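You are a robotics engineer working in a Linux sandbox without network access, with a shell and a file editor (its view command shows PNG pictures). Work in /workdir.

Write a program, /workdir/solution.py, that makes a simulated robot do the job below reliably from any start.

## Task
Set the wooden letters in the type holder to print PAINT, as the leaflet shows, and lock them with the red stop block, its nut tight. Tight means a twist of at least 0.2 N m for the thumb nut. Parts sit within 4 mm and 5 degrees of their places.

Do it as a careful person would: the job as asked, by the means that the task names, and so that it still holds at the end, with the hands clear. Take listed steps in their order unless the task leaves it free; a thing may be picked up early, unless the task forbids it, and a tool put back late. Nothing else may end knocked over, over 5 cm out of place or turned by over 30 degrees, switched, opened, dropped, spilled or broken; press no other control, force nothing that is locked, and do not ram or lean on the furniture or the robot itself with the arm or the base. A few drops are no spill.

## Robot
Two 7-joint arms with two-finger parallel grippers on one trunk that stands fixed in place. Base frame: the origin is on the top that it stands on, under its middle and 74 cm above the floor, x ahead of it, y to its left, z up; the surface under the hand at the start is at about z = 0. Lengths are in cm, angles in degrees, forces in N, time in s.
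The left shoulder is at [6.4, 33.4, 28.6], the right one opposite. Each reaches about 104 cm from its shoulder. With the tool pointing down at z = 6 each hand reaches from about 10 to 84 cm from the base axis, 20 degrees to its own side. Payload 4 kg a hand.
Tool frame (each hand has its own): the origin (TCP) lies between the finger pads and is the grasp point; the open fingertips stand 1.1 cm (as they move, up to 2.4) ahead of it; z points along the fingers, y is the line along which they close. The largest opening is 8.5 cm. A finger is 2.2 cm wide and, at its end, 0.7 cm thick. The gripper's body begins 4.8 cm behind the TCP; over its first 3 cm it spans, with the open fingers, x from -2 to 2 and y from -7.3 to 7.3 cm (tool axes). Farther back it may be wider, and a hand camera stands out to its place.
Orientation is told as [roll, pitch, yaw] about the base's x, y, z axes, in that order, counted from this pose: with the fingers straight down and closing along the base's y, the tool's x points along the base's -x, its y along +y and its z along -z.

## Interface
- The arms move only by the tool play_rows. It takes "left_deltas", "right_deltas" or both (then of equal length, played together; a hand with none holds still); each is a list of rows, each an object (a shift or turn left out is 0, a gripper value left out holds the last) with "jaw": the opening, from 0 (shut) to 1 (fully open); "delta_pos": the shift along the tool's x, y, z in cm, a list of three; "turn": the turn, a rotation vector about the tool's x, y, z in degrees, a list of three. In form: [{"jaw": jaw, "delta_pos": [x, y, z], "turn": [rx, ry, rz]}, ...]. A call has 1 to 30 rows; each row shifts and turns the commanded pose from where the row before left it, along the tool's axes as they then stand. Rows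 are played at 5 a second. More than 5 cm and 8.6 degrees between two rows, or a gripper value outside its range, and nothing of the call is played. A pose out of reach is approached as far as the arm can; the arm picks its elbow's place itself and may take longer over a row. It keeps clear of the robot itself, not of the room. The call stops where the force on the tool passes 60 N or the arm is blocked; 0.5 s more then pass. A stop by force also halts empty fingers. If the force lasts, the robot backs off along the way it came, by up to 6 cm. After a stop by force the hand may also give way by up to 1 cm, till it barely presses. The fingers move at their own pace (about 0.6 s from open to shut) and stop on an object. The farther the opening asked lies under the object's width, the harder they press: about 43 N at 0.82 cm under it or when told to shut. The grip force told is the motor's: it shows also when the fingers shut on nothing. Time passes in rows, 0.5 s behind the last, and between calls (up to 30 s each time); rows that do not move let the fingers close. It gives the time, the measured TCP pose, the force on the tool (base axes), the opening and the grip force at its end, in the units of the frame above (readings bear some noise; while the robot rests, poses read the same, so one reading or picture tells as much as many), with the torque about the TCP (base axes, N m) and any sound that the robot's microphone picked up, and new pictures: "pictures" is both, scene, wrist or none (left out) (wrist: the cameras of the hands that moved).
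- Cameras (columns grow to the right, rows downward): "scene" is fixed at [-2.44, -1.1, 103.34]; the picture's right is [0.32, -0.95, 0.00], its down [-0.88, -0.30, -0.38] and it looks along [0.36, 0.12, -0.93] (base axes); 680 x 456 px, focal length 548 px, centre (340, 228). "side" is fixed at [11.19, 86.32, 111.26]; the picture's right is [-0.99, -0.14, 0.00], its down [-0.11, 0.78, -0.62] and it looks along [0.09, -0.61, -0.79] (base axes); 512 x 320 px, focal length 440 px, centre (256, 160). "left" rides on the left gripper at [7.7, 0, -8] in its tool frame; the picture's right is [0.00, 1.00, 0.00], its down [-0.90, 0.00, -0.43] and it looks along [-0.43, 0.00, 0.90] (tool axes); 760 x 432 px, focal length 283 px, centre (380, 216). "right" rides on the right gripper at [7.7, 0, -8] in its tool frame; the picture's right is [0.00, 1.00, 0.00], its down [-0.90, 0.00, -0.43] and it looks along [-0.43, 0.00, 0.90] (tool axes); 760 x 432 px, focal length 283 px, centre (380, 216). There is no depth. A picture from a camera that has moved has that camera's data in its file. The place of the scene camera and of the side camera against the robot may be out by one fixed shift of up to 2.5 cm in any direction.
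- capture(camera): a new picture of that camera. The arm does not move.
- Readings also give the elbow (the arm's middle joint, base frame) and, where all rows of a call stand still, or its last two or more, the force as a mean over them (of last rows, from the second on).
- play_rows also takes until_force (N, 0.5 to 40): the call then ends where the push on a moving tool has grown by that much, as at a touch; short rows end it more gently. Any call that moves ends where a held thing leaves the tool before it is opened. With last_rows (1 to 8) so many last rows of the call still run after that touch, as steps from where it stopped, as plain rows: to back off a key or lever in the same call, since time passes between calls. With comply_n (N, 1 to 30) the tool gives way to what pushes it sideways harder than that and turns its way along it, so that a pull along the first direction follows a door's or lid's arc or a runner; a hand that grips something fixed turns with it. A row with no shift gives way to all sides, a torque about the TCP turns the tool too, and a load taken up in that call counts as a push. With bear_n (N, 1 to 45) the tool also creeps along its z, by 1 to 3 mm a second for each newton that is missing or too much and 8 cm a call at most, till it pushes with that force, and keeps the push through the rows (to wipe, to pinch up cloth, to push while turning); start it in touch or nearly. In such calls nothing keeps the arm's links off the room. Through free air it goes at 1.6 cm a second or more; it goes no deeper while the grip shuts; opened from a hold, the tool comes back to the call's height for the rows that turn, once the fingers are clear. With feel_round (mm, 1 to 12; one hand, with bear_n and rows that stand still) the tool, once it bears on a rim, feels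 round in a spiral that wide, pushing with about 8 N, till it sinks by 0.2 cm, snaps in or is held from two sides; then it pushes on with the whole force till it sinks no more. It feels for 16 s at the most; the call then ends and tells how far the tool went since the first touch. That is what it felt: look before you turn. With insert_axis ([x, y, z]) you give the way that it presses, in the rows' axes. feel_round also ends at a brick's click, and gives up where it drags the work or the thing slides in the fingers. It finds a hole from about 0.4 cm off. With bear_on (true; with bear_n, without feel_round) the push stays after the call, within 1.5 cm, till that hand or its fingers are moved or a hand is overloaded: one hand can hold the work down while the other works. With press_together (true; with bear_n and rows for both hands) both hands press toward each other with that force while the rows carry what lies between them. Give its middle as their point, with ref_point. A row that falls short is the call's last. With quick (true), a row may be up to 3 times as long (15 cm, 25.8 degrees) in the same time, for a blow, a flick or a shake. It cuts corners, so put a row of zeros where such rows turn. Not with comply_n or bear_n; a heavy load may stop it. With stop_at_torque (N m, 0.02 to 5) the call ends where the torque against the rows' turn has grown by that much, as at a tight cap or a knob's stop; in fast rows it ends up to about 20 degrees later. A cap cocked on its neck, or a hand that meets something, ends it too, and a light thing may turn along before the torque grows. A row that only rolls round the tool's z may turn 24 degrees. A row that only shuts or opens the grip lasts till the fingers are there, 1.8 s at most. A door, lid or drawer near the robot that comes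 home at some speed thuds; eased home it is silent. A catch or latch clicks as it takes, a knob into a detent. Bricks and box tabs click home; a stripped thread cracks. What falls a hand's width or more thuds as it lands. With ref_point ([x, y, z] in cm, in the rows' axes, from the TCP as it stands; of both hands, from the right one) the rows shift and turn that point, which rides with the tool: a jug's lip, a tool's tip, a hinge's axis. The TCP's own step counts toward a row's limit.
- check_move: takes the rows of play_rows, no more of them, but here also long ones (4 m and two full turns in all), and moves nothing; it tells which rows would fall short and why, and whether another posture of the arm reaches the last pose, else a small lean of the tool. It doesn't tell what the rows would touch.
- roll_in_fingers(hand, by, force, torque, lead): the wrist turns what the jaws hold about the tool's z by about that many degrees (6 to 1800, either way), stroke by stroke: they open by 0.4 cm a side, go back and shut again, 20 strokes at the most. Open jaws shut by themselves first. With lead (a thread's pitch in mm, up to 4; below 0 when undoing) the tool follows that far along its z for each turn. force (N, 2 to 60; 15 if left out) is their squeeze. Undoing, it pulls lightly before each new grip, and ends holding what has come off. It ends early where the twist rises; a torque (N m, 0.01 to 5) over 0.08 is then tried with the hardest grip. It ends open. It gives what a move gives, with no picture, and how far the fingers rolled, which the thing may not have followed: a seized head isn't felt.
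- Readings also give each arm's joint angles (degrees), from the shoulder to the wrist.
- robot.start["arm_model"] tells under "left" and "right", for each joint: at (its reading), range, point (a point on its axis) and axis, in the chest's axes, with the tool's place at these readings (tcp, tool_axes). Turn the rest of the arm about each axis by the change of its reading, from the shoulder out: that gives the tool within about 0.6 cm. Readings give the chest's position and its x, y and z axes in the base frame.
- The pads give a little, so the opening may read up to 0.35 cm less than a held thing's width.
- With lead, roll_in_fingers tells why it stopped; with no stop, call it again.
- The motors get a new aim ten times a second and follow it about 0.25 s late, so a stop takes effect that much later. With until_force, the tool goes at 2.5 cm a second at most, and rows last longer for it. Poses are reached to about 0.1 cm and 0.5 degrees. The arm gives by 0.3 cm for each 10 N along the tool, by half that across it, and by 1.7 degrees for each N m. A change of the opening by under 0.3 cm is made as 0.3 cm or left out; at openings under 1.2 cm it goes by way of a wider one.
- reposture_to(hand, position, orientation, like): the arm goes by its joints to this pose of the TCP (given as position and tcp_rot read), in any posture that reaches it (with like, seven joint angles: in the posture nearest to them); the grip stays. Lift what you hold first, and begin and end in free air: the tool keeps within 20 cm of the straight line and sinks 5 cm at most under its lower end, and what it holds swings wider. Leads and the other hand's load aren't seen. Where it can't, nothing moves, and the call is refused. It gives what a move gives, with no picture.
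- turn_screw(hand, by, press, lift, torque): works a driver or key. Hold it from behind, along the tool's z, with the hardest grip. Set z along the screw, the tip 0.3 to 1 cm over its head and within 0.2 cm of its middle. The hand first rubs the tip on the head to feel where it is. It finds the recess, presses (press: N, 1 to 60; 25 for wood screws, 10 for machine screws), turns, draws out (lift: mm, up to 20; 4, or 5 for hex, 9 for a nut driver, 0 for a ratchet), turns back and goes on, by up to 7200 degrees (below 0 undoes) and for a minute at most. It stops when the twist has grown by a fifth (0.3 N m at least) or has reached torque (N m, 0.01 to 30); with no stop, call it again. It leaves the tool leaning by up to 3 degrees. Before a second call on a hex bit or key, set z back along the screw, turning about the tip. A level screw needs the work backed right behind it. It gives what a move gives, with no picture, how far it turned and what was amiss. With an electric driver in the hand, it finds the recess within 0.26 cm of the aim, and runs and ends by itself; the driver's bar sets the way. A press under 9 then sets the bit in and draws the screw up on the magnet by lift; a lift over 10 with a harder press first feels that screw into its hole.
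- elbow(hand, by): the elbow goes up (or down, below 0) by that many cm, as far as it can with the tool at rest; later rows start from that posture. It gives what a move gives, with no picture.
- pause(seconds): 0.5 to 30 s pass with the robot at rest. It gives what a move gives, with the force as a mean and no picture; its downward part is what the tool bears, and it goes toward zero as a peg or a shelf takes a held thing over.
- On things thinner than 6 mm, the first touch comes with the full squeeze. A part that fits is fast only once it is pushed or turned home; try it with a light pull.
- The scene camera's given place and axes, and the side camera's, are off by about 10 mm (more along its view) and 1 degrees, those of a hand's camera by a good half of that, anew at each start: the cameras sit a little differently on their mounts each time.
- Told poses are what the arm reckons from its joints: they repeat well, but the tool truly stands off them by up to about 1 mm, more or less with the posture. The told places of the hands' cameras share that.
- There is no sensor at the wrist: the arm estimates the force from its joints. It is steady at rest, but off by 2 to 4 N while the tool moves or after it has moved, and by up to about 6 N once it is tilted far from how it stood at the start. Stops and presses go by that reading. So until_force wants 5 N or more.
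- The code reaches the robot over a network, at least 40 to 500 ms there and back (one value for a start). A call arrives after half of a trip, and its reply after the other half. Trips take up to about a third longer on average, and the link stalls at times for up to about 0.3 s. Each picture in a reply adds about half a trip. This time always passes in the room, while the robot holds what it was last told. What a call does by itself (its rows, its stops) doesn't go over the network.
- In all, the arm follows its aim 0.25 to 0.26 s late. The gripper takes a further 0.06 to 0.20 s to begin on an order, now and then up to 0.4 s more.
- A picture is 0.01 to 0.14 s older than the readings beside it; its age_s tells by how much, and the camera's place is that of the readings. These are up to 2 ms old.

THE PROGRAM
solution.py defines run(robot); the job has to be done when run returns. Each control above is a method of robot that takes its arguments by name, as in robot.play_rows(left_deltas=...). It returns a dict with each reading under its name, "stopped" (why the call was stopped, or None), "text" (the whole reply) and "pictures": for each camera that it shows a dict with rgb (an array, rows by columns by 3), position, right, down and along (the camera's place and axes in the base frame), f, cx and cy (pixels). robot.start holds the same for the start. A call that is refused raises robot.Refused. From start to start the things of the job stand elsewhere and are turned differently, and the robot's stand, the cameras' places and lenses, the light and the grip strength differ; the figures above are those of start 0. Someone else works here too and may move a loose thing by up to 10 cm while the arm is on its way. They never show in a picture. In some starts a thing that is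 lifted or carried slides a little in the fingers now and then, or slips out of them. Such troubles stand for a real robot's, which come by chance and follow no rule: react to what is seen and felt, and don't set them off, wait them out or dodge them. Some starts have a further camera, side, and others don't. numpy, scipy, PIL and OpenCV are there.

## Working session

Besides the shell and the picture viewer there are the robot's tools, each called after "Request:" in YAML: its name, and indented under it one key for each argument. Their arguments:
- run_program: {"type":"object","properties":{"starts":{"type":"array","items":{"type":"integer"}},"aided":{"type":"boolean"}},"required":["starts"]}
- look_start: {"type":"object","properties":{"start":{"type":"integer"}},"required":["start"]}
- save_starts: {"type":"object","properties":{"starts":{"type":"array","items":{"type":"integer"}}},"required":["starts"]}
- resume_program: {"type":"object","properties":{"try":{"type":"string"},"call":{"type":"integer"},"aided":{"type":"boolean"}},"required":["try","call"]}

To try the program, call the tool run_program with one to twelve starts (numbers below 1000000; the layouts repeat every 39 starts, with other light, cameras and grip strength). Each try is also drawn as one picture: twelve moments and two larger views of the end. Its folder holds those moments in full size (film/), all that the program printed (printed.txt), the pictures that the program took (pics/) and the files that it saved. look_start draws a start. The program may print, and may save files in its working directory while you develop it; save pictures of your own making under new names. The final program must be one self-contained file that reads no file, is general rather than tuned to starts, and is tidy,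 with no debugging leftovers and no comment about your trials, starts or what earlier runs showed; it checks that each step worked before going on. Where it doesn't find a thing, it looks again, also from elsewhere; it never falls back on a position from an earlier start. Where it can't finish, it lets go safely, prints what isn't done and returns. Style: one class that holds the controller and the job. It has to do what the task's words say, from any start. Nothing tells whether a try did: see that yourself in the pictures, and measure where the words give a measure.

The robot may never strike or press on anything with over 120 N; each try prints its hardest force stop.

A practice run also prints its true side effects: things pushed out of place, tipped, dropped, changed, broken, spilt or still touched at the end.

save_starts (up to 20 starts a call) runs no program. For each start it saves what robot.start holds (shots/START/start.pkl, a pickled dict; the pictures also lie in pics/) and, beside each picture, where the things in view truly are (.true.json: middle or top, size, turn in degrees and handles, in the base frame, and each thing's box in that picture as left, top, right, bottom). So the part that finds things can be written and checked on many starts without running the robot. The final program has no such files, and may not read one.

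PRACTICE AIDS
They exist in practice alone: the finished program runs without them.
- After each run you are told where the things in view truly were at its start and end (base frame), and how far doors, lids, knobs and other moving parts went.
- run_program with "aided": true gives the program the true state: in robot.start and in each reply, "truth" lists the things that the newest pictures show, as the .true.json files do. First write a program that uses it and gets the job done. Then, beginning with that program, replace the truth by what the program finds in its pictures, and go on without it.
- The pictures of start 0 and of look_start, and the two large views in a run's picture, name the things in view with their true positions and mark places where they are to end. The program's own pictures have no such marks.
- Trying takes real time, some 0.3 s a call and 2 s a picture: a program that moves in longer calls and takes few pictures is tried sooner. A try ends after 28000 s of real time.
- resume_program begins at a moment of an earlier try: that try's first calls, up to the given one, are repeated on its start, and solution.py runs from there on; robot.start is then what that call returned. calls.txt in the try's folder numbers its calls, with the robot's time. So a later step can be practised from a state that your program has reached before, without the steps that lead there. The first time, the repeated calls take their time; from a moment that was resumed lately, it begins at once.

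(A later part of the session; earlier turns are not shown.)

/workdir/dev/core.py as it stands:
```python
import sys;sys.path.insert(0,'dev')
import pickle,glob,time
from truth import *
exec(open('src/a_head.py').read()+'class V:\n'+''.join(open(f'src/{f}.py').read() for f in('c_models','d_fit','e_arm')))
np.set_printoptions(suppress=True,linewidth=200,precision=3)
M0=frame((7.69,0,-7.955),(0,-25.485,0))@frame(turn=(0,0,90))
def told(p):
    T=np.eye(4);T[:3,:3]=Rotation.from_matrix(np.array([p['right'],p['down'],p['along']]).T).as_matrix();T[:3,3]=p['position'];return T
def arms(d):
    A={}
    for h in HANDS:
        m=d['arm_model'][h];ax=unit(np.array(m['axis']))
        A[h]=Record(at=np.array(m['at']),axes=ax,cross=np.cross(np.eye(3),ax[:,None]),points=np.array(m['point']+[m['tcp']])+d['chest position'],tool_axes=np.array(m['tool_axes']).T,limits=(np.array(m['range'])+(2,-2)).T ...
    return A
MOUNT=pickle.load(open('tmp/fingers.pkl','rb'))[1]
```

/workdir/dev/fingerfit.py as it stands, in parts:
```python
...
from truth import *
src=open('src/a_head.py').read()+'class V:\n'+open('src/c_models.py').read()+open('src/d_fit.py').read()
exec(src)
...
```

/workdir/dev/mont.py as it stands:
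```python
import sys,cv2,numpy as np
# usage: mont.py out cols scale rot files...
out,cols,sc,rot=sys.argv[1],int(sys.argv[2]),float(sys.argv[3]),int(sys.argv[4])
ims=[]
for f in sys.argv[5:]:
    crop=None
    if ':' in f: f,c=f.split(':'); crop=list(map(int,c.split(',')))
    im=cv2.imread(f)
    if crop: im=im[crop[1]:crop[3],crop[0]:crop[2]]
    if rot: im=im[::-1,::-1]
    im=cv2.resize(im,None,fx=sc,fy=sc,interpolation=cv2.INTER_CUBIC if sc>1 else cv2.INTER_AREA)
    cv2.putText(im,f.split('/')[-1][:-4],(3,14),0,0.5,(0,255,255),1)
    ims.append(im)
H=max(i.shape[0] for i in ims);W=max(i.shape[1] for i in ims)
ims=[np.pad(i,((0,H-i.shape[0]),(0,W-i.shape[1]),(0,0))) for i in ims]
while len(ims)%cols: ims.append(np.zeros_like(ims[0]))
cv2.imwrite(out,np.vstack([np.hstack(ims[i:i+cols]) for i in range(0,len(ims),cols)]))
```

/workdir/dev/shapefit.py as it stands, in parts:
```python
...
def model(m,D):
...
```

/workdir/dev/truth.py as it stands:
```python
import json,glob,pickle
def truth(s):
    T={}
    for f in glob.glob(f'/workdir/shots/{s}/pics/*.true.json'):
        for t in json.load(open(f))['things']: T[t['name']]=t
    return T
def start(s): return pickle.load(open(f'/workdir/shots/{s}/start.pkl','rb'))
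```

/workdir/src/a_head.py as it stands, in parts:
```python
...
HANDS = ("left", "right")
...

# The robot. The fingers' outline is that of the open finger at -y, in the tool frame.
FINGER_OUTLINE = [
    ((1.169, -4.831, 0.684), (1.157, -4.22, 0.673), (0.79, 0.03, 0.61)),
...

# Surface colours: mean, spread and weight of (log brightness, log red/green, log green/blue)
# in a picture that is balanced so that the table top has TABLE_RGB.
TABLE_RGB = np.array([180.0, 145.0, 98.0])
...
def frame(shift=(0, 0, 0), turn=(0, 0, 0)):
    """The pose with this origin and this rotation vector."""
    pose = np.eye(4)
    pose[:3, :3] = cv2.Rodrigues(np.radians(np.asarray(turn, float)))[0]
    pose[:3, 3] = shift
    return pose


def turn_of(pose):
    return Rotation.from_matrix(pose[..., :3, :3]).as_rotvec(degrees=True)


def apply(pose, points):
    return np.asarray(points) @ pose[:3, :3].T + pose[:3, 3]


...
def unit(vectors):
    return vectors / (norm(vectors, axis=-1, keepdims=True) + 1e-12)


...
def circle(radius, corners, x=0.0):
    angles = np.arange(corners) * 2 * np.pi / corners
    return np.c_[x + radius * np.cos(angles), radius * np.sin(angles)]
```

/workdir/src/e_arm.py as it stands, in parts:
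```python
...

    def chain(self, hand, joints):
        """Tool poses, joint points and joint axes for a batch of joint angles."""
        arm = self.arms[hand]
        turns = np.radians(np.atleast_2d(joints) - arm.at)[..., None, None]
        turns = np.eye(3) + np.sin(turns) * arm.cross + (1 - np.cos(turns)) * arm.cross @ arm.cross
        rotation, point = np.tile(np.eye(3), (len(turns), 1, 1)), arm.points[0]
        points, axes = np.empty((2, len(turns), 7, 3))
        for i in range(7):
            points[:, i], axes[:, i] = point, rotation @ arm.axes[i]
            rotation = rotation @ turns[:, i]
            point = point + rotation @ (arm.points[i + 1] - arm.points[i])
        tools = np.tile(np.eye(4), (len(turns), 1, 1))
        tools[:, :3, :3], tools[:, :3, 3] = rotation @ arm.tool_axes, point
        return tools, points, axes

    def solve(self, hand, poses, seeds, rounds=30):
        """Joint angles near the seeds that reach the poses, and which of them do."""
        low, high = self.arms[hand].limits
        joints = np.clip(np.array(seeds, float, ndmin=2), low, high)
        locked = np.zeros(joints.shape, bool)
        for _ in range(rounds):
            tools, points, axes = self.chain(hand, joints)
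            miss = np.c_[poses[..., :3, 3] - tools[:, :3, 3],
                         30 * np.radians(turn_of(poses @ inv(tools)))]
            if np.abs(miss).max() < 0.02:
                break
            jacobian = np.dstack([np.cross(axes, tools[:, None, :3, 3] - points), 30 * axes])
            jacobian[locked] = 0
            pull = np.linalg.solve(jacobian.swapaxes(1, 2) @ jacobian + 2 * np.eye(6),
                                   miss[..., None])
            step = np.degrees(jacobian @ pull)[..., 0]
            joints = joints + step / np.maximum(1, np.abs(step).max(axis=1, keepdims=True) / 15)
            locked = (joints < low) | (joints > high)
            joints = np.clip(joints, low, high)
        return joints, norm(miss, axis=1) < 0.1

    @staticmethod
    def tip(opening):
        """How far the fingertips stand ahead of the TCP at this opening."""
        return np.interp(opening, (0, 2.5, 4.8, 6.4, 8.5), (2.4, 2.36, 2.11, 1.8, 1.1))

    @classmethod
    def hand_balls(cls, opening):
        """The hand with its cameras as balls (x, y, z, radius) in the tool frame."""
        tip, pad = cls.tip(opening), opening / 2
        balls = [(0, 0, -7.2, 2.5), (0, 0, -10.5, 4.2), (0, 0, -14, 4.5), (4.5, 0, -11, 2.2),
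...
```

View /workdir/tmp/a.png

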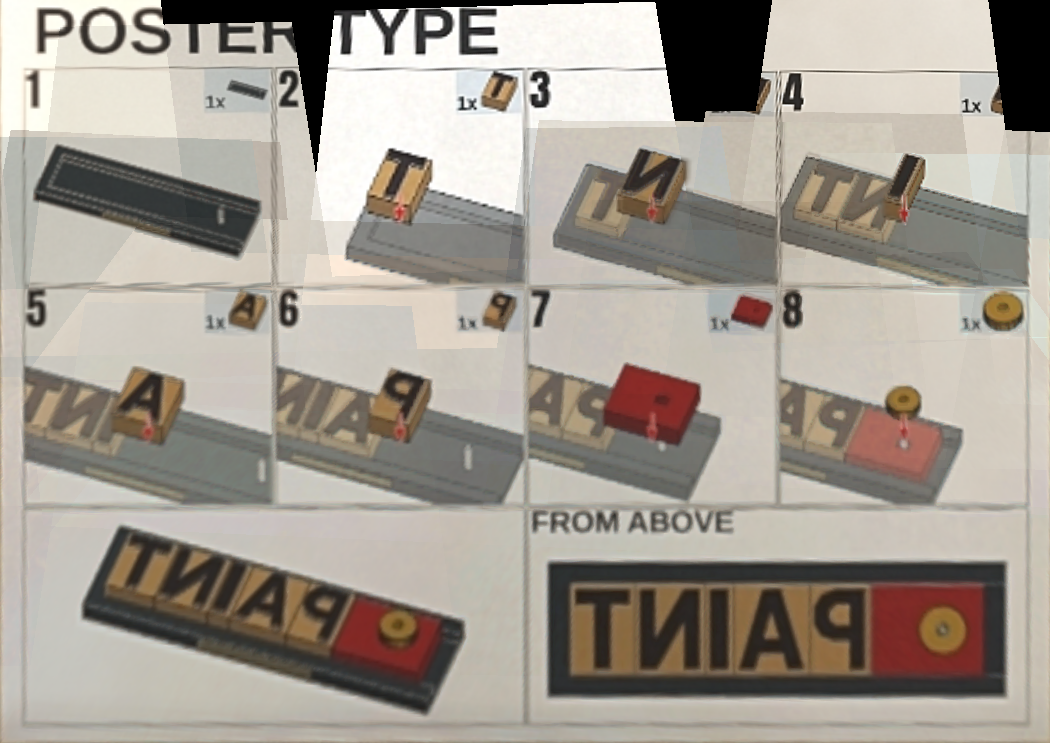

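```bash
cd /workdir && ls shots/21/pics; python dev/mont.py tmp/a.png 2 1 0 shots/21/pics/*.png; python - <<'E'
exec(open('dev/core.py').read())
d=start(21);print(d['text'][:900])
for k,t in truth(21).items(): print(k,t['centre'],t.get('yaw'))
print({k:v for k,v in d['pictures']['scene'].items() if k!='rgb'})
for s in range(39):
    T=truth(s);d=start(s)
    if 'poster type leaflet' not in T: continue
    L=T['poster type leaflet'];B=inv(frame([*L['centre'][:2],0],(0,0,L['yaw'])))
    far=max((apply(B,t['centre'])[1],k,apply(B,t['centre'])[0]) for k,t in T.items() if 'block' in k or 'nut' in k)
    sh=T.get('purple painting shirt');ty=None
    if sh: c=np.array(sh['own_corners']);ty=np.degrees(np.arctan2(*(c[1]-c[0])[1::-1])).round()
    print(s,L['centre'][:2],L['yaw'],L['size'],ty,'far',np.round(far[0],1),np.round(far[2],1),[np.round(d[h+'_position']).tolist() for h in HANDS])
E
```

```text
000_left.json
000_left.png
000_left.true.json
000_right.json
000_right.png
000_right.true.json
000_scene.json
000_scene.png
000_scene.true.json
000_side.json
000_side.png
000_side.true.json
t: 0.0
left_position: [45.24, 61.55, 25.96]
left_tcp_rot: [0.0, 0.0, 0.0]
left_wrist_force: [0.0, 0.0, 0.0]
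left_wrist_torque: [0.0, 0.0, 0.0]
left_gripper_width: 8.53
left_grasp_force: 0.2
left_joint angles: [-24.6, 26.4, 18.2, 81.8, -8.4, 73.1, -136.6]
left_elbow: [23.0, 41.4, 66.19]
right_position: [36.36, -25.7, 24.4]
right_tcp_rot: [0.1, 0.0, 0.0]
right_wrist_force: [0.0, 0.0, 0.0]
right_wrist_torque: [0.0, 0.0, 0.0]
right_gripper_width: 8.53
right_grasp_force: 0.0
right_joint angles: [-104.7, -38.3, -77.5, 112.4, -38.0, 80.0, -141.7]
right_elbow: [11.8, -7.0, 61.19]
chest position: [0.0, -0.01, 28.59]
chest axes: [[1.0, 0.0, 0.0], [0.0, 1.0, 0.0], [0.0, 0.0, 1.0]]
type holder [50.3, 27.2, 1.7] -132.0
letter t block [76.0, 52.7, 1.8] 179.0
letter n block [42.7, 42.5, 1.2] -130.0
letter i block [85.3, 53.6, 1.2] 97.0
letter a block [55.0, 69.4, 1.2] -39.0
letter p block [64.2, 37.5, 1.8] 96.0
stop block [21.8, 31.6, 0.9] -91.0
thumb nut [31.8, 34.5, 0.7] -71.0
letter l block [63.2, 48.4, 1.8] -137.0
letter board [68.2, 47.0, 0.3] -135.0
letter e block [72.5, 45.0, 1.8] -138.0
stop block board [31.3, 10.7, 0.3] -156.0
{'position': array([ 23.14,  80.77, 146.57]), 'right': array([-0.862, -0.506,  0.   ]), 'down': array([-0.486,  0.828, -0.278]), 'along': array([ 0.141, -0.24 , -0.961]), 'f': 626.4, 'cx': 340.0, 'cy': 228.0, 'age_s': 0.105}
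0 [58.9, 4.9] -89.0 [42.0, 19.3, 26.5] 0.0 far -7.3 -29.1 [[43.0, 38.0, 28.0], [46.0, -4.0, 25.0]]
1 [58.9, -5.5] -89.0 [42.0, 19.3, 26.5] None far -11.7 -42.1 [[45.0, 11.0, 29.0], [49.0, -23.0, 25.0]]
2 [61.5, -8.3] -89.0 [42.0, 19.3, 26.5] None far -13.9 -10.3 [[49.0, 24.0, 26.0], [43.0, -16.0, 32.0]]
3 [49.8, 0.4] -92.0 [42.0, 19.3, 26.5] None far -4.6 -37.1 [[44.0, 14.0, 30.0], [46.0, -28.0, 27.0]]
4 [52.8, -8.7] -89.0 [42.0, 19.3, 26.5] None far -1.2 -44.0 [[45.0, 12.0, 33.0], [50.0, -22.0, 29.0]]
5 [51.4, -0.5] -91.0 [42.0, 19.3, 26.5] 0.0 far -16.4 -7.4 [[48.0, 58.0, 24.0], [46.0, -5.0, 25.0]]
6 [50.3, -5.0] -93.0 [42.0, 19.3, 26.5] None far -11.9 -33.2 [[37.0, -5.0, 34.0], [48.0, -52.0, 25.0]]
7 [57.7, -5.6] -86.0 [42.0, 19.3, 26.5] None far -2.8 -39.2 [[45.0, 10.0, 28.0], [45.0, -30.0, 29.0]]
8 [59.1, -8.7] -88.0 [42.0, 19.3, 26.5] None far -8.4 -36.2 [[42.0, 19.0, 29.0], [50.0, -21.0, 27.0]]
9 [57.7, -14.0] -89.0 [42.0, 19.3, 26.5] None far -7.3 -38.7 [[38.0, -3.0, 25.0], [40.0, -37.0, 31.0]]
10 [59.9, -7.6] -92.0 [42.0, 19.3, 26.5] None far -13.1 -31.6 [[45.0, 11.0, 24.0], [45.0, -31.0, 33.0]]
11 [54.3, 1.6] -88.0 [42.0, 19.3, 26.5] 0.0 far -7.8 -40.4 [[43.0, 43.0, 32.0], [38.0, 2.0, 31.0]]
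12 [49.9, -7.6] -89.0 [42.0, 19.3, 26.5] None far -8.8 34.2 [[37.0, -3.0, 27.0], [41.0, -47.0, 29.0]]
13 [49.8, 2.8] -90.0 [42.0, 19.3, 26.5] 0.0 far -10.3 -27.6 [[45.0, 44.0, 26.0], [38.0, -1.0, 32.0]]
14 [59.3, 2.3] -89.0 [42.0, 19.3, 26.5] None far -4.3 -33.8 [[39.0, 25.0, 30.0], [45.0, -8.0, 30.0]]
15 [60.6, -18.9] -89.0 [42.0, 19.3, 26.5] None far -14.8 12.4 [[46.0, 3.0, 25.0], [53.0, -42.0, 26.0]]
16 [55.0, -4.5] -94.0 [42.0, 19.3, 26.5] 0.0 far -18.1 -25.1 [[49.0, 40.0, 30.0], [37.0, -3.0, 33.0]]
17 [59.5, -0.8] -94.0 [42.0, 19.3, 26.5] 0.0 far -5.3 -28.9 [[43.0, 45.0, 26.0], [37.0, -2.0, 30.0]]
18 [58.0, -6.2] -90.0 [42.0, 19.3, 26.5] None far 0.6 -32.1 [[44.0, 13.0, 27.0], [41.0, -20.0, 35.0]]
19 [60.0, -7.7] -92.0 [42.0, 19.3, 26.5] None far -15.5 -8.1 [[43.0, 16.0, 31.0], [50.0, -22.0, 30.0]]
20 [50.3, -2.6] -92.0 [42.0, 19.3, 26.5] None far -15.9 5.8 [[40.0, 24.0, 33.0], [43.0, -17.0, 30.0]]
22 [60.0, -10.5] -89.0 [42.0, 19.3, 26.5] None far -3.1 -35.9 [[54.0, 2.0, 29.0], [44.0, -39.0, 25.0]]
23 [50.7, -2.9] -91.0 [42.0, 19.3, 26.5] None far -7.8 -28.3 [[47.0, 28.0, 27.0], [42.0, -19.0, 33.0]]
24 [57.5, -14.8] -93.0 [42.0, 19.3, 26.5] None far -9.2 40.4 [[45.0, 9.0, 32.0], [36.0, -28.0, 34.0]]
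25 [58.2, -4.9] -88.0 [42.0, 19.3, 26.5] None far -12.5 -42.7 [[42.0, 20.0, 28.0], [43.0, -17.0, 33.0]]
26 [54.5, -6.5] -90.0 [42.0, 19.3, 26.5] None far -4.9 -40.3 [[41.0, 20.0, 32.0], [44.0, -13.0, 33.0]]
27 [55.0, -4.5] -94.0 [42.0, 19.3, 26.5] None far -10.7 -32.4 [[45.0, 10.0, 29.0], [47.0, -27.0, 34.0]]
28 [48.6, -0.6] -90.0 [42.0, 19.3, 26.5] None far -0.1 -27.1 [[41.0, 20.0, 34.0], [44.0, -14.0, 34.0]]
29 [59.8, -15.1] -89.0 [42.0, 19.3, 26.5] None far -12.6 -34.9 [[38.0, 1.0, 25.0], [46.0, -44.0, 29.0]]
30 [59.7, -16.1] -90.0 [42.0, 19.3, 26.5] None far -8.7 31.2 [[60.0, 0.0, 24.0], [56.0, -39.0, 24.0]]
31 [58.5, -8.5] -88.0 [42.0, 19.3, 26.5] None far 0.1 -37.8 [[43.0, 15.0, 26.0], [42.0, -19.0, 34.0]]
32 [61.3, -4.9] -90.0 [42.0, 19.3, 26.5] None far -15.7 6.0 [[43.0, 16.0, 26.0], [50.0, -21.0, 28.0]]
33 [50.0, -0.6] -90.0 [42.0, 19.3, 26.5] None far -7.6 -36.8 [[44.0, 14.0, 27.0], [43.0, -15.0, 33.0]]
34 [59.9, -8.8] -86.0 [42.0, 19.3, 26.5] 0.0 far -7.0 -34.2 [[43.0, 33.0, 28.0], [44.0, -13.0, 34.0]]
35 [58.1, 1.5] -93.0 [42.0, 19.3, 26.5] None far -5.2 -31.7 [[45.0, 30.0, 34.0], [44.0, -15.0, 35.0]]
36 [60.1, -5.4] -92.0 [42.0, 19.3, 26.5] None far -6.3 -27.6 [[48.0, 25.0, 32.0], [49.0, -23.0, 31.0]]
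37 [60.9, -4.5] -89.0 [42.0, 19.3, 26.5] None far -7.0 -33.8 [[44.0, 12.0, 32.0], [46.0, -29.0, 32.0]]
38 [60.4, -7.4] -91.0 [42.0, 19.3, 26.5] None far -15.5 10.1 [[50.0, 21.0, 30.0], [42.0, -18.0, 33.0]]
```

View /workdir/tmp/a.png

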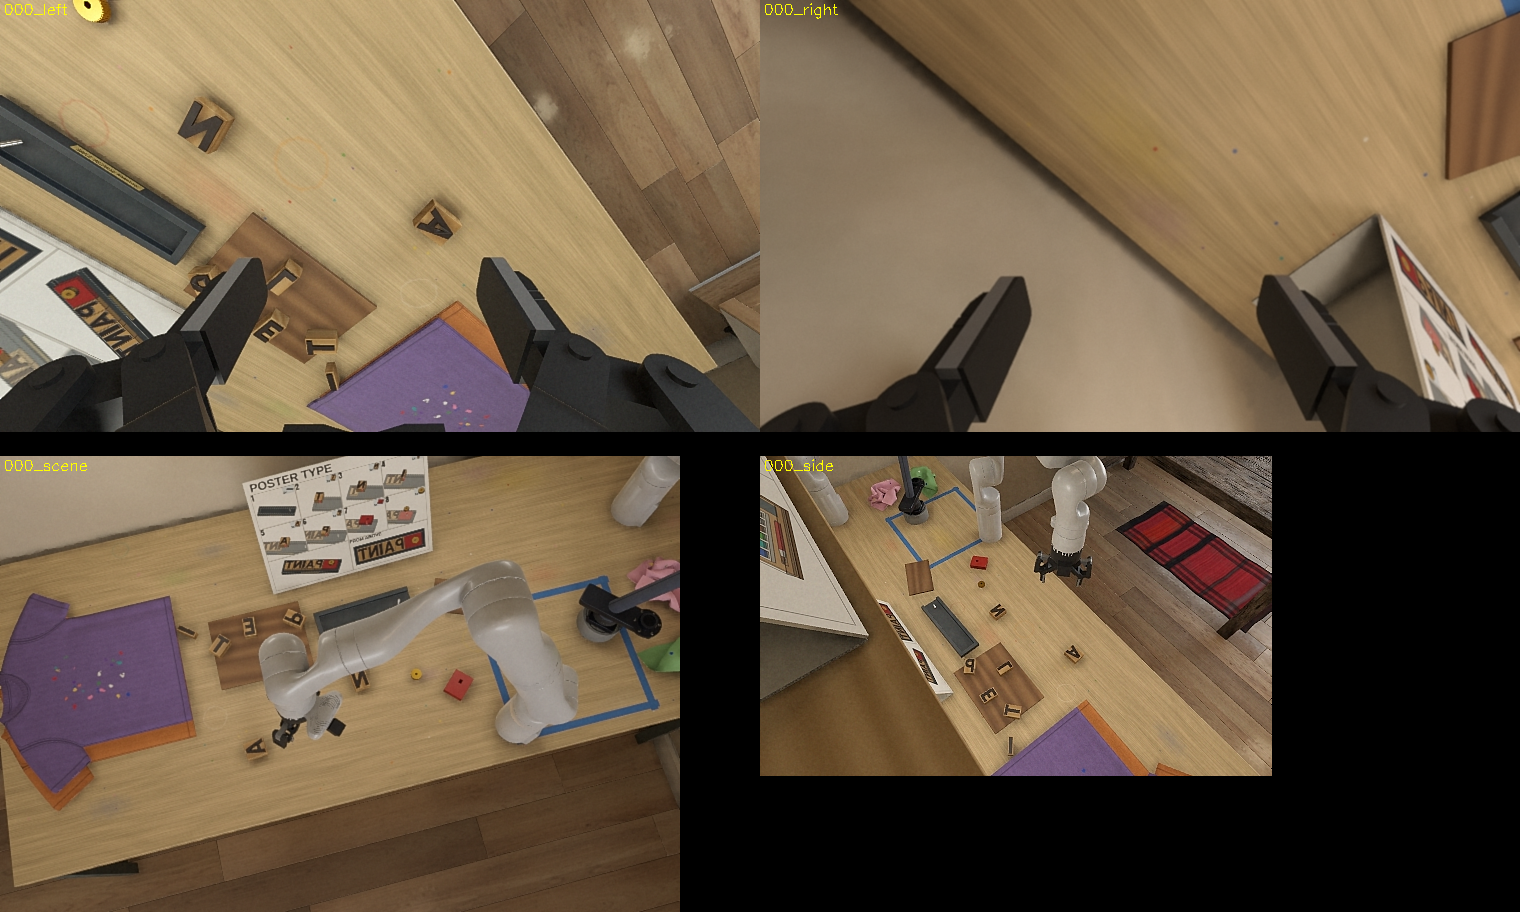

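```bash
cd /workdir && df -h . | tail -1; cat runs/007_start0/solution.py | tail -25; tail -c 2500 runs/007_start0/printed.txt; cat runs/005_start0/printed.txt | cut -c1-250 | tail -40
```

```text
/dev/vda        252G  1.8G   80G   3% /
        return s.snap(h,name)
def run(robot):
    b=B(robot);h='right'
    b.o=robot.pause(seconds=.5)
    a=np.radians(-103.9);ex=np.array([np.cos(a),np.sin(a),0]);c=np.array([34.46,4.62,0]);Z=np.array([0,0,1.]);RH=np.array([ex,np.cross(Z,ex),Z])
    def tr(n):
        o2=robot.capture(camera=h)
        for t in o2['truth']:
            if t['name'] in n: print(t['name'],t['centre'],t['yaw'],t['tilt'])
    def rel(d,n=1,turn=[0,0,0],**k):
        b.o=robot.play_rows(right_deltas=[{'delta_pos':d,'turn':turn}]*n,**k);print(d,n,np.round(RH@(b.o['right_position']-c),2),b.o['right_tcp_rot'],np.round(RH@b.o['right_wrist_force'],1),(b.o['stopped'] or '')[:150],b.o['t'])
    rel([0,0,-.2])
    for i in range(6): rel([0,.05,0])
    for i in range(12): rel([0,-.05,0])
    rel([0,.3,0])
    for i in range(8): rel([-.07,0,0])
    tr(['stop block','type holder'])
    for i in range(10): rel([.1,0,0])
    tr(['stop block','type holder'])
    rel([-.44,0,0]);rel([0,0,-1.3]);
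    rel([0,0,-1.7]);rel([0,.15,0]);
    rel([0,0,.1],20,until_force=6)
    rel([0,0,0],5,bear_n=8,feel_round=3);print(b.o['text'].split('\n')[-3:]);tr(['stop block','type holder'])
    b.jaw(h,.68);rel([0,0,-3]);rel([-4,0,0],3);b.jaw(h,.6)
    rel([0,0,2]);rel([0,0,.1],20,until_force=6);rel([0,0,-2]);rel([0,4,0],2);rel([0,0,.2],30,until_force=6)
-0.1 -0.4]  106.6
[0.1, 0, 0] 1 [ 7.79 -0.01  4.39] [-0.3, 0.1, 76.2] [ 2.3  0.3 -1.4]  107.5
[0.1, 0, 0] 1 [ 7.79 -0.01  4.4 ] [-0.3, 0.1, 76.2] [ 2.2  0.1 -1.3]  108.4
[0.1, 0, 0] 1 [ 7.8  -0.01  4.45] [-0.4, -0.1, 76.2] [-1.1  0.6 -2. ]  109.2
[0.1, 0, 0] 1 [7.85 0.05 4.43] [-0.4, -0.2, 76.2] [ 0.   0.  -0.6]  110.1
[0.1, 0, 0] 1 [8.01 0.02 4.49] [-0.4, -0.1, 76.2] [-1.4 -1.1 -1.7]  111.0
[0.1, 0, 0] 1 [ 8.16 -0.01  4.43] [-0.3, -0.1, 76.2] [-2.9  2.5  0.6]  111.9
[0.1, 0, 0] 1 [ 8.15 -0.    4.45] [-0.4, -0.1, 76.2] [-2.9  2.5  0.6]  112.7
[0.1, 0, 0] 1 [ 8.24 -0.02  4.45] [-0.4, -0.3, 76.2] [-2.9  2.2 -2. ]  113.6
type holder [34.5, 4.6, 1.7] -104.0 0
stop block [32.5, -3.4, 2.0] -104.0 1
[-0.44, 0, 0] 1 [ 7.89 -0.    4.44] [-0.3, 0.0, 76.2] [-0.8  1.  -0.5]  114.8
[0, 0, -1.3] 1 [ 7.95 -0.01  5.78] [-0.4, -0.1, 76.2] [-0.6  1.3 -1.6]  115.7
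[0, 0, -1.7] 1 [7.87 0.   7.47] [-0.4, -0.1, 76.2] [-0.2  0.7 -1.5]  116.7
[0, 0.15, 0] 1 [ 7.87 -0.15  7.46] [-0.4, -0.1, 76.2] [ 0.5  0.3 -2.7]  117.7
[0, 0, 0.1] 20 [ 7.86 -0.08  5.42] [-0.5, -0.2, 76.2] [-2.2  3.7  1.6] stopped in row 20 (right hand): the force on the tool changed by as much as was asked; the commanded pose now lies on the row's line, as far along as  122.9
[0, 0, 0] 5 [ 8.27 -0.09  4.21] [-0.2, -0.9, 75.2] [-2.   3.   5.9]  141.2
['the right tool went since the first touch: [-0.16, -0.39, -0.02]', 'chest position: [-0.01, -0.0, 28.59]', 'chest axes: [[1.0, 0.0, 0.0001], [0.0, 1.0, 0.0], [-0.0001, 0.0, 1.0]]']
type holder [34.4, 4.6, 1.7] -104.0 0
stop block [32.4, -3.4, 1.8] -105.0 0
right jaw 0.68 5.84 0.1 [0.2, 0.5, 1.1] None 142.9
[0, 0, -3] 1 [ 8.52 -0.28  6.91] [0.2, -0.7, 75.7] [-1.9  0.9 -0.3]  143.8
[-4, 0, 0] 3 [-3.54 -0.3   6.92] [0.2, -0.4, 75.7] [0.2 0.8 1.1]  145.2
right jaw 0.6 5.16 0.0 [-0.1, -1.2, 0.5] None 146.2
[0, 0, 2] 1 [-3.54 -0.26  4.93] [0.3, -0.5, 75.7] [-0.1  0.8  1.8]  147.1
[0, 0, 0.1] 20 [-3.48 -0.26  3.91] [0.2, -0.5, 75.7] [-2.1  0.2  2.6] stopped in row 15 (right hand): the force on the tool changed by as much as was asked; the commanded pose now lies on the row's line, as far along as  150.9
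[0, 0, -2] 1 [-3.56 -0.25  5.88] [0.2, -0.6, 75.7] [-1.3 -0.6 -1.1]  151.8
[0, 4, 0] 2 [-3.52 -8.26  5.9 ] [0.0, -0.6, 75.7] [-1.5  1.9  0.8]  152.9
[0, 0, 0.2] 30 [-3.55 -8.27  2.09] [0.2, -0.5, 75.7] [-0.2 -0.5  2.6] stopped in row 22 (right hand): the force on the tool changed by as much as was asked; the commanded pose now lies on the row's line, as far along as  158.0
right -> [ 25.  -12.    0.6] [ 0.  0. 76.] got [25.08, -11.96, 2.39] [0.1, -0.2, 76.2] [1.1, -0.2, 1.5] 0.0 [47.3, 32.1, 0.0, 136.9, -1.1, 10.8, -150.0] 56.0
right -> [ 25. -12.   3.] [ 0.  0. 76.] got [24.92, -11.99, 3.04] [-0.1, 0.2, 75.7] [0.7, 1.7, -0.2] 0.0 [48.7, 30.9, 1.0, 136.8, -1.4, 12.4, -150.8] 56.9
right -> [ 25. -12.  10.] [ 0.  0. 76.] got [25.0, -12.09, 9.99] [0.0, -0.4, 76.1] [0.6, 1.3, -1.6] 0.0 [48.7, 18.1, 1.8, 133.4, -1.7, 28.2, -149.4] 58.0
right -> [ 35.18 -31.12  10.  ] [ 0.  0. 75.] got [35.2, -31.18, 10.07] [0.0, 0.1, 75.0] [-0.2, -0.4, -1.1] 6.43 [6.2, 19.0, 3.5, 131.4, -2.1, 29.7, -106.1] 59.8
{'name': 'stop block', 'centre': [35.2, -31.1, 1.5], 'size': [6.0, 4.8, 1.8], 'yaw': -105.0, 'tilt': 0, 'foot_top_z': [0.6, 2.4]}
right -> [ 35.18 -31.12   3.95] [ 0.  0. 75.] got [35.17, -31.03, 3.95] [-0.1, 0.2, 75.0] [-0.8, 0.2, 1.7] 6.43 [5.8, 29.5, 2.6, 134.9, -3.9, 15.7, -104.8] 61.8
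right -> [ 35.18 -31.12   3.95] [ 0.  0. 75.] got [35.18, -31.14, 3.95] [-0.1, 0.2, 75.0] [0.4, 1.6, 1.6] 6.43 [5.6, 29.5, 2.6, 134.9, -3.9, 15.7, -104.6] 62.9
right -> [ 35.18 -31.12   3.95] [ 0.  0. 75.] got [35.18, -31.16, 3.94] [0.2, -0.2, 75.0] [1.3, 0.5, -2.0] 6.43 [4.4, 29.6, 1.8, 134.7, -4.1, 15.9, -104.0] 64.0
right jaw 0.48 4.8 34.2 [0.8, 1.2, -1.8] None 65.4
right -> [ 35.18 -31.12  10.  ] [ 0.  0. 75.] got [35.17, -31.11, 10.04] [0.2, -0.2, 75.0] [-0.7, 0.8, 0.4] 4.8 [6.5, 19.0, 4.0, 131.4, -3.1, 29.7, -104.9] 66.7
right -> [32.57 -3.   10.  ] [ 0.   0.  76.1] got [32.5, -2.96, 9.86] [-0.3, -0.1, 76.2] [-0.6, -0.8, 0.9] 4.8 [50.3, 28.9, 2.4, 112.6, -1.5, 38.3, -150.8] 69.2
right -> [32.57 -3.    7.3 ] [ 0.   0.  76.1] got [32.64, -3.04, 7.28] [0.1, 0.2, 76.2] [0.1, 1.2, 0.6] 4.8 [49.8, 32.2, 2.3, 113.5, -2.2, 34.6, -149.9] 70.6
right -> [32.57 -3.    7.3 ] [ 0.   0.  76.1] got [32.57, -2.96, 7.34] [0.1, 0.2, 76.2] [1.4, 1.6, 2.2] 4.8 [50.0, 32.1, 2.3, 113.4, -2.2, 34.7, -150.0] 71.7
right -> [32.57 -3.    7.3 ] [ 0.   0.  76.1] got [32.61, -3.06, 7.3] [0.1, 0.2, 75.7] [0.3, 1.3, -0.4] 4.8 [50.0, 32.1, 2.5, 113.5, -2.3, 34.6, -150.3] 72.8
{'name': 'stop block', 'centre': [32.6, -3.1, 4.9], 'size': [6.0, 4.8, 1.8], 'yaw': -104.0, 'tilt': 0, 'foot_top_z': [3.9, 5.8]}
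{'name': 'type holder', 'centre': [34.5, 4.6, 1.7], 'size': [24.4, 7.2, 3.4], 'yaw': -104.0, 'tilt': 0, 'foot_top_z': [0.0, 3.4]}
STOP stopped in row 18 (right hand): the force on the tool changed by as much as was asked; the commanded pose now lies on the row's line, as far along as the tool got
right -> [32.57 -3.    3.7 ] [ 0.   0.  76.1] got [32.61, -3.0, 4.26] [-0.3, -0.2, 76.2] [0.6, 1.5, 2.7] 4.8 [50.2, 35.8, 2.5, 115.1, -2.6, 28.9, -149.6] 78.5
t: 78.5
left_position: [35.08, 37.97, 29.98]
left_tcp_rot: [0.1, -0.1, 0.0]
left_wrist_force: [3.3, 1.2, 0.1]
left_wrist_torque: [-0.09, 0.26, -0.05]
left_gripper_width: 8.53
left_grasp_force: 0.1
left_joint angles: [56.4, -4.8, 62.9, 110.1, 4.5, 71.9, -174.9]
left_elbow: [5.11, 35.9, 70.61]
right_position: [32.61, -3.0, 4.26]
right_tcp_rot: [-0.3, -0.2, 76.2]
right_wrist_force: [0.6, 1.5, 2.7]
right_wrist_torque: [-0.14, 0.24, 0.06]
right_gripper_width: 4.8
right_grasp_force: 34.1
right_joint angles: [50.2, 35.8, 2.5, 115.1, -2.6, 28.9, -149.6]
right_elbow: [22.19, -14.39, 62.72]
right joints allow a turn about the tool's z of: [90.0, -360.0]
chest position: [-0.01, -0.0, 28.59]
chest axes: [[1.0, 0.0, 0.0], [0.0, 1.0, 0.0], [0.0, 0.0, 1.0]]
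stopped in row 18 (right hand): the force on the tool changed by as much as was asked; the commanded pose now lies on the row's line, as far along as the tool got
{'name': 'stop block', 'centre': [32.6, -3.0, 1.8], 'size': [6.0, 4.8, 1.8], 'yaw': -104.0, 'tilt': 0, 'foot_top_z': [0.9, 2.7]}
```

```bash
cd /workdir && python - <<'E'
import re
s=open('src/c_models.py').read()
s=s.replace('''#PRINTS
''','''        for colour, outline in PRINTS:
            add(outline, 0, 0, colour, top="dark" if colour == "dark" else None)
''')
open('src/c_models.py','w').write(s)
s=open('src/a_head.py').read()
s=s.replace('''
# The robot. The fingers''','''PRINTS = [
    ("dark", [(0.9, 1.85), (19.3, 1.85), (19.3, 7.25), (0.9, 7.25)]),
    ("red", [(13.9, 2.7), (18.3, 2.7), (18.3, 6.3), (13.9, 6.3)]),
    ("dark", [(-16.1, 8.65), (-17.7, 5.1), (-3.9, 1.15), (-2.4, 4.7)]),
    ("red", [(-6.8, 5.7), (-7.7, 3.5), (-4.1, 2.5), (-3.4, 4.9)]),
    ("dark", [(-18.8, 23.9), (-19.7, 21.8), (-11.3, 19.4), (-10.5, 21.6)]),
    ("red", [(4.1, 15.2), (3.2, 12.9), (6.3, 12.0), (7.0, 14.3)]),
]

# The robot. The fingers''')
s=s.replace('''
# Surface colours''','''POST = np.array([(0, 0, 2, 5.4), (0, 0, 7, 5.4), (5, 0, 11, 3.2), (-7, 0, 11, 4.5)]
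                + [(-0.15 * z, 0, 11 + z, 2.8) for z in range(0, 90, 3)])

# Surface colours''')
open('src/a_head.py','w').write(s)
s=open('src/e_arm.py').read()
a=s.index('    def solve(');b=s.index('    @staticmethod\n    def tip')
s=s[:a]+'''    def solve(self, hand, poses, joints):
        """Joint angles near the given ones that reach the poses, and which of them do."""
        for _ in range(25):
            tools, points, axes = self.chain(hand, joints)
            miss = np.c_[poses[:, :3, 3] - tools[:, :3, 3],
                         30 * np.radians(turn_of(poses @ inv(tools)))]
            jacobian = np.dstack([np.cross(axes, tools[:, None, :3, 3] - points), 30 * axes])
            pull = np.linalg.solve(jacobian.swapaxes(1, 2) @ jacobian + 2 * np.eye(6),
                                   miss[..., None])
            step = np.degrees(jacobian @ pull)[..., 0]
            joints = joints + step / np.maximum(1, np.abs(step).max(axis=1, keepdims=True) / 15)
        joints = (joints + 180) % 360 - 180
        return joints, (norm(miss, axis=1) < 0.05) & (self.spare(hand, joints).min(axis=1) > 3)

    def spare(self, hand, joints):
        """How far the joints are from their limits."""
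        low, high = self.arms[hand].limits
        return np.minimum(joints - low, high - joints)

    def postures(self, hand, poses, swivel):
        """Rough elbow-up postures for the poses, with the elbow swung aside by swivel."""
        arm = self.arms[hand]
        wrist = poses[:, :3, 3] - 31 * poses[:, :3, 2] - arm.points[0]
        joints = np.tile([0.0, 30, 0, 100, 0, 50, 0], (len(poses), 1))
        joints[:, 0] = np.degrees(np.arctan2(wrist[:, 1], wrist[:, 0])) * arm.axes[0, 2]
        joints[:, 2] = swivel
        tools, _, axes = self.chain(hand, joints)
        rest = inv(tools) @ poses
        twist = np.arctan2(rest[:, 1, 0] - rest[:, 0, 1], rest[:, 0, 0] + rest[:, 1, 1])
        joints[:, 6] = np.degrees(twist) * (axes[:, 6] * tools[:, :3, 2]).sum(axis=1)
        return joints

'''+s[b:]
s=s.replace('''    def chain(self, hand, joints):''','''    @staticmethod
    def arm_from(model, chest):
        axes = unit(np.array(model["axis"]) @ chest[:3, :3].T)
        return Record(at=np.array(model["at"]), limits=np.array(model["range"]).T,
                      axes=axes, cross=np.cross(np.eye(3), axes[:, None]),
                      points=apply(chest, [*model["point"], model["tcp"]]),
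                      tool_axes=chest[:3, :3] @ np.array(model["tool_axes"]).T)

    def chain(self, hand, joints):''')
open('src/e_arm.py','w').write(s)
E
cat > dev/post.py <<'E'
exec(open('dev/core.py').read())
ims=[]
for s,c in ((1,'scene'),(3,'scene'),(4,'scene'),(5,'scene'),(21,'scene'),(21,'side'),(0,'side'),(7,'scene'),(9,'scene')):
    p=start(s)['pictures'][c];im=p['rgb'][...,::-1].copy();E=inv(told(p))
    for b in POST:
        q=apply(E,b[:3])
        if q[2]>10: cv2.circle(im,tuple(np.int32(q[:2]/q[2]*p['f']+(p['cx'],p['cy'])).tolist()),int(b[3]/q[2]*p['f']),(0,255,0),1)
    ims.append(np.pad(im,((0,456-im.shape[0]),(0,680-im.shape[1]),(0,0))))
cv2.imwrite('tmp/a.png',cv2.resize(np.vstack([np.hstack(ims[i:i+3]) for i in (0,3,6)]),None,fx=.8,fy=.8,interpolation=cv2.INTER_AREA))
E
python dev/post.py
```

```text
(no output)
```

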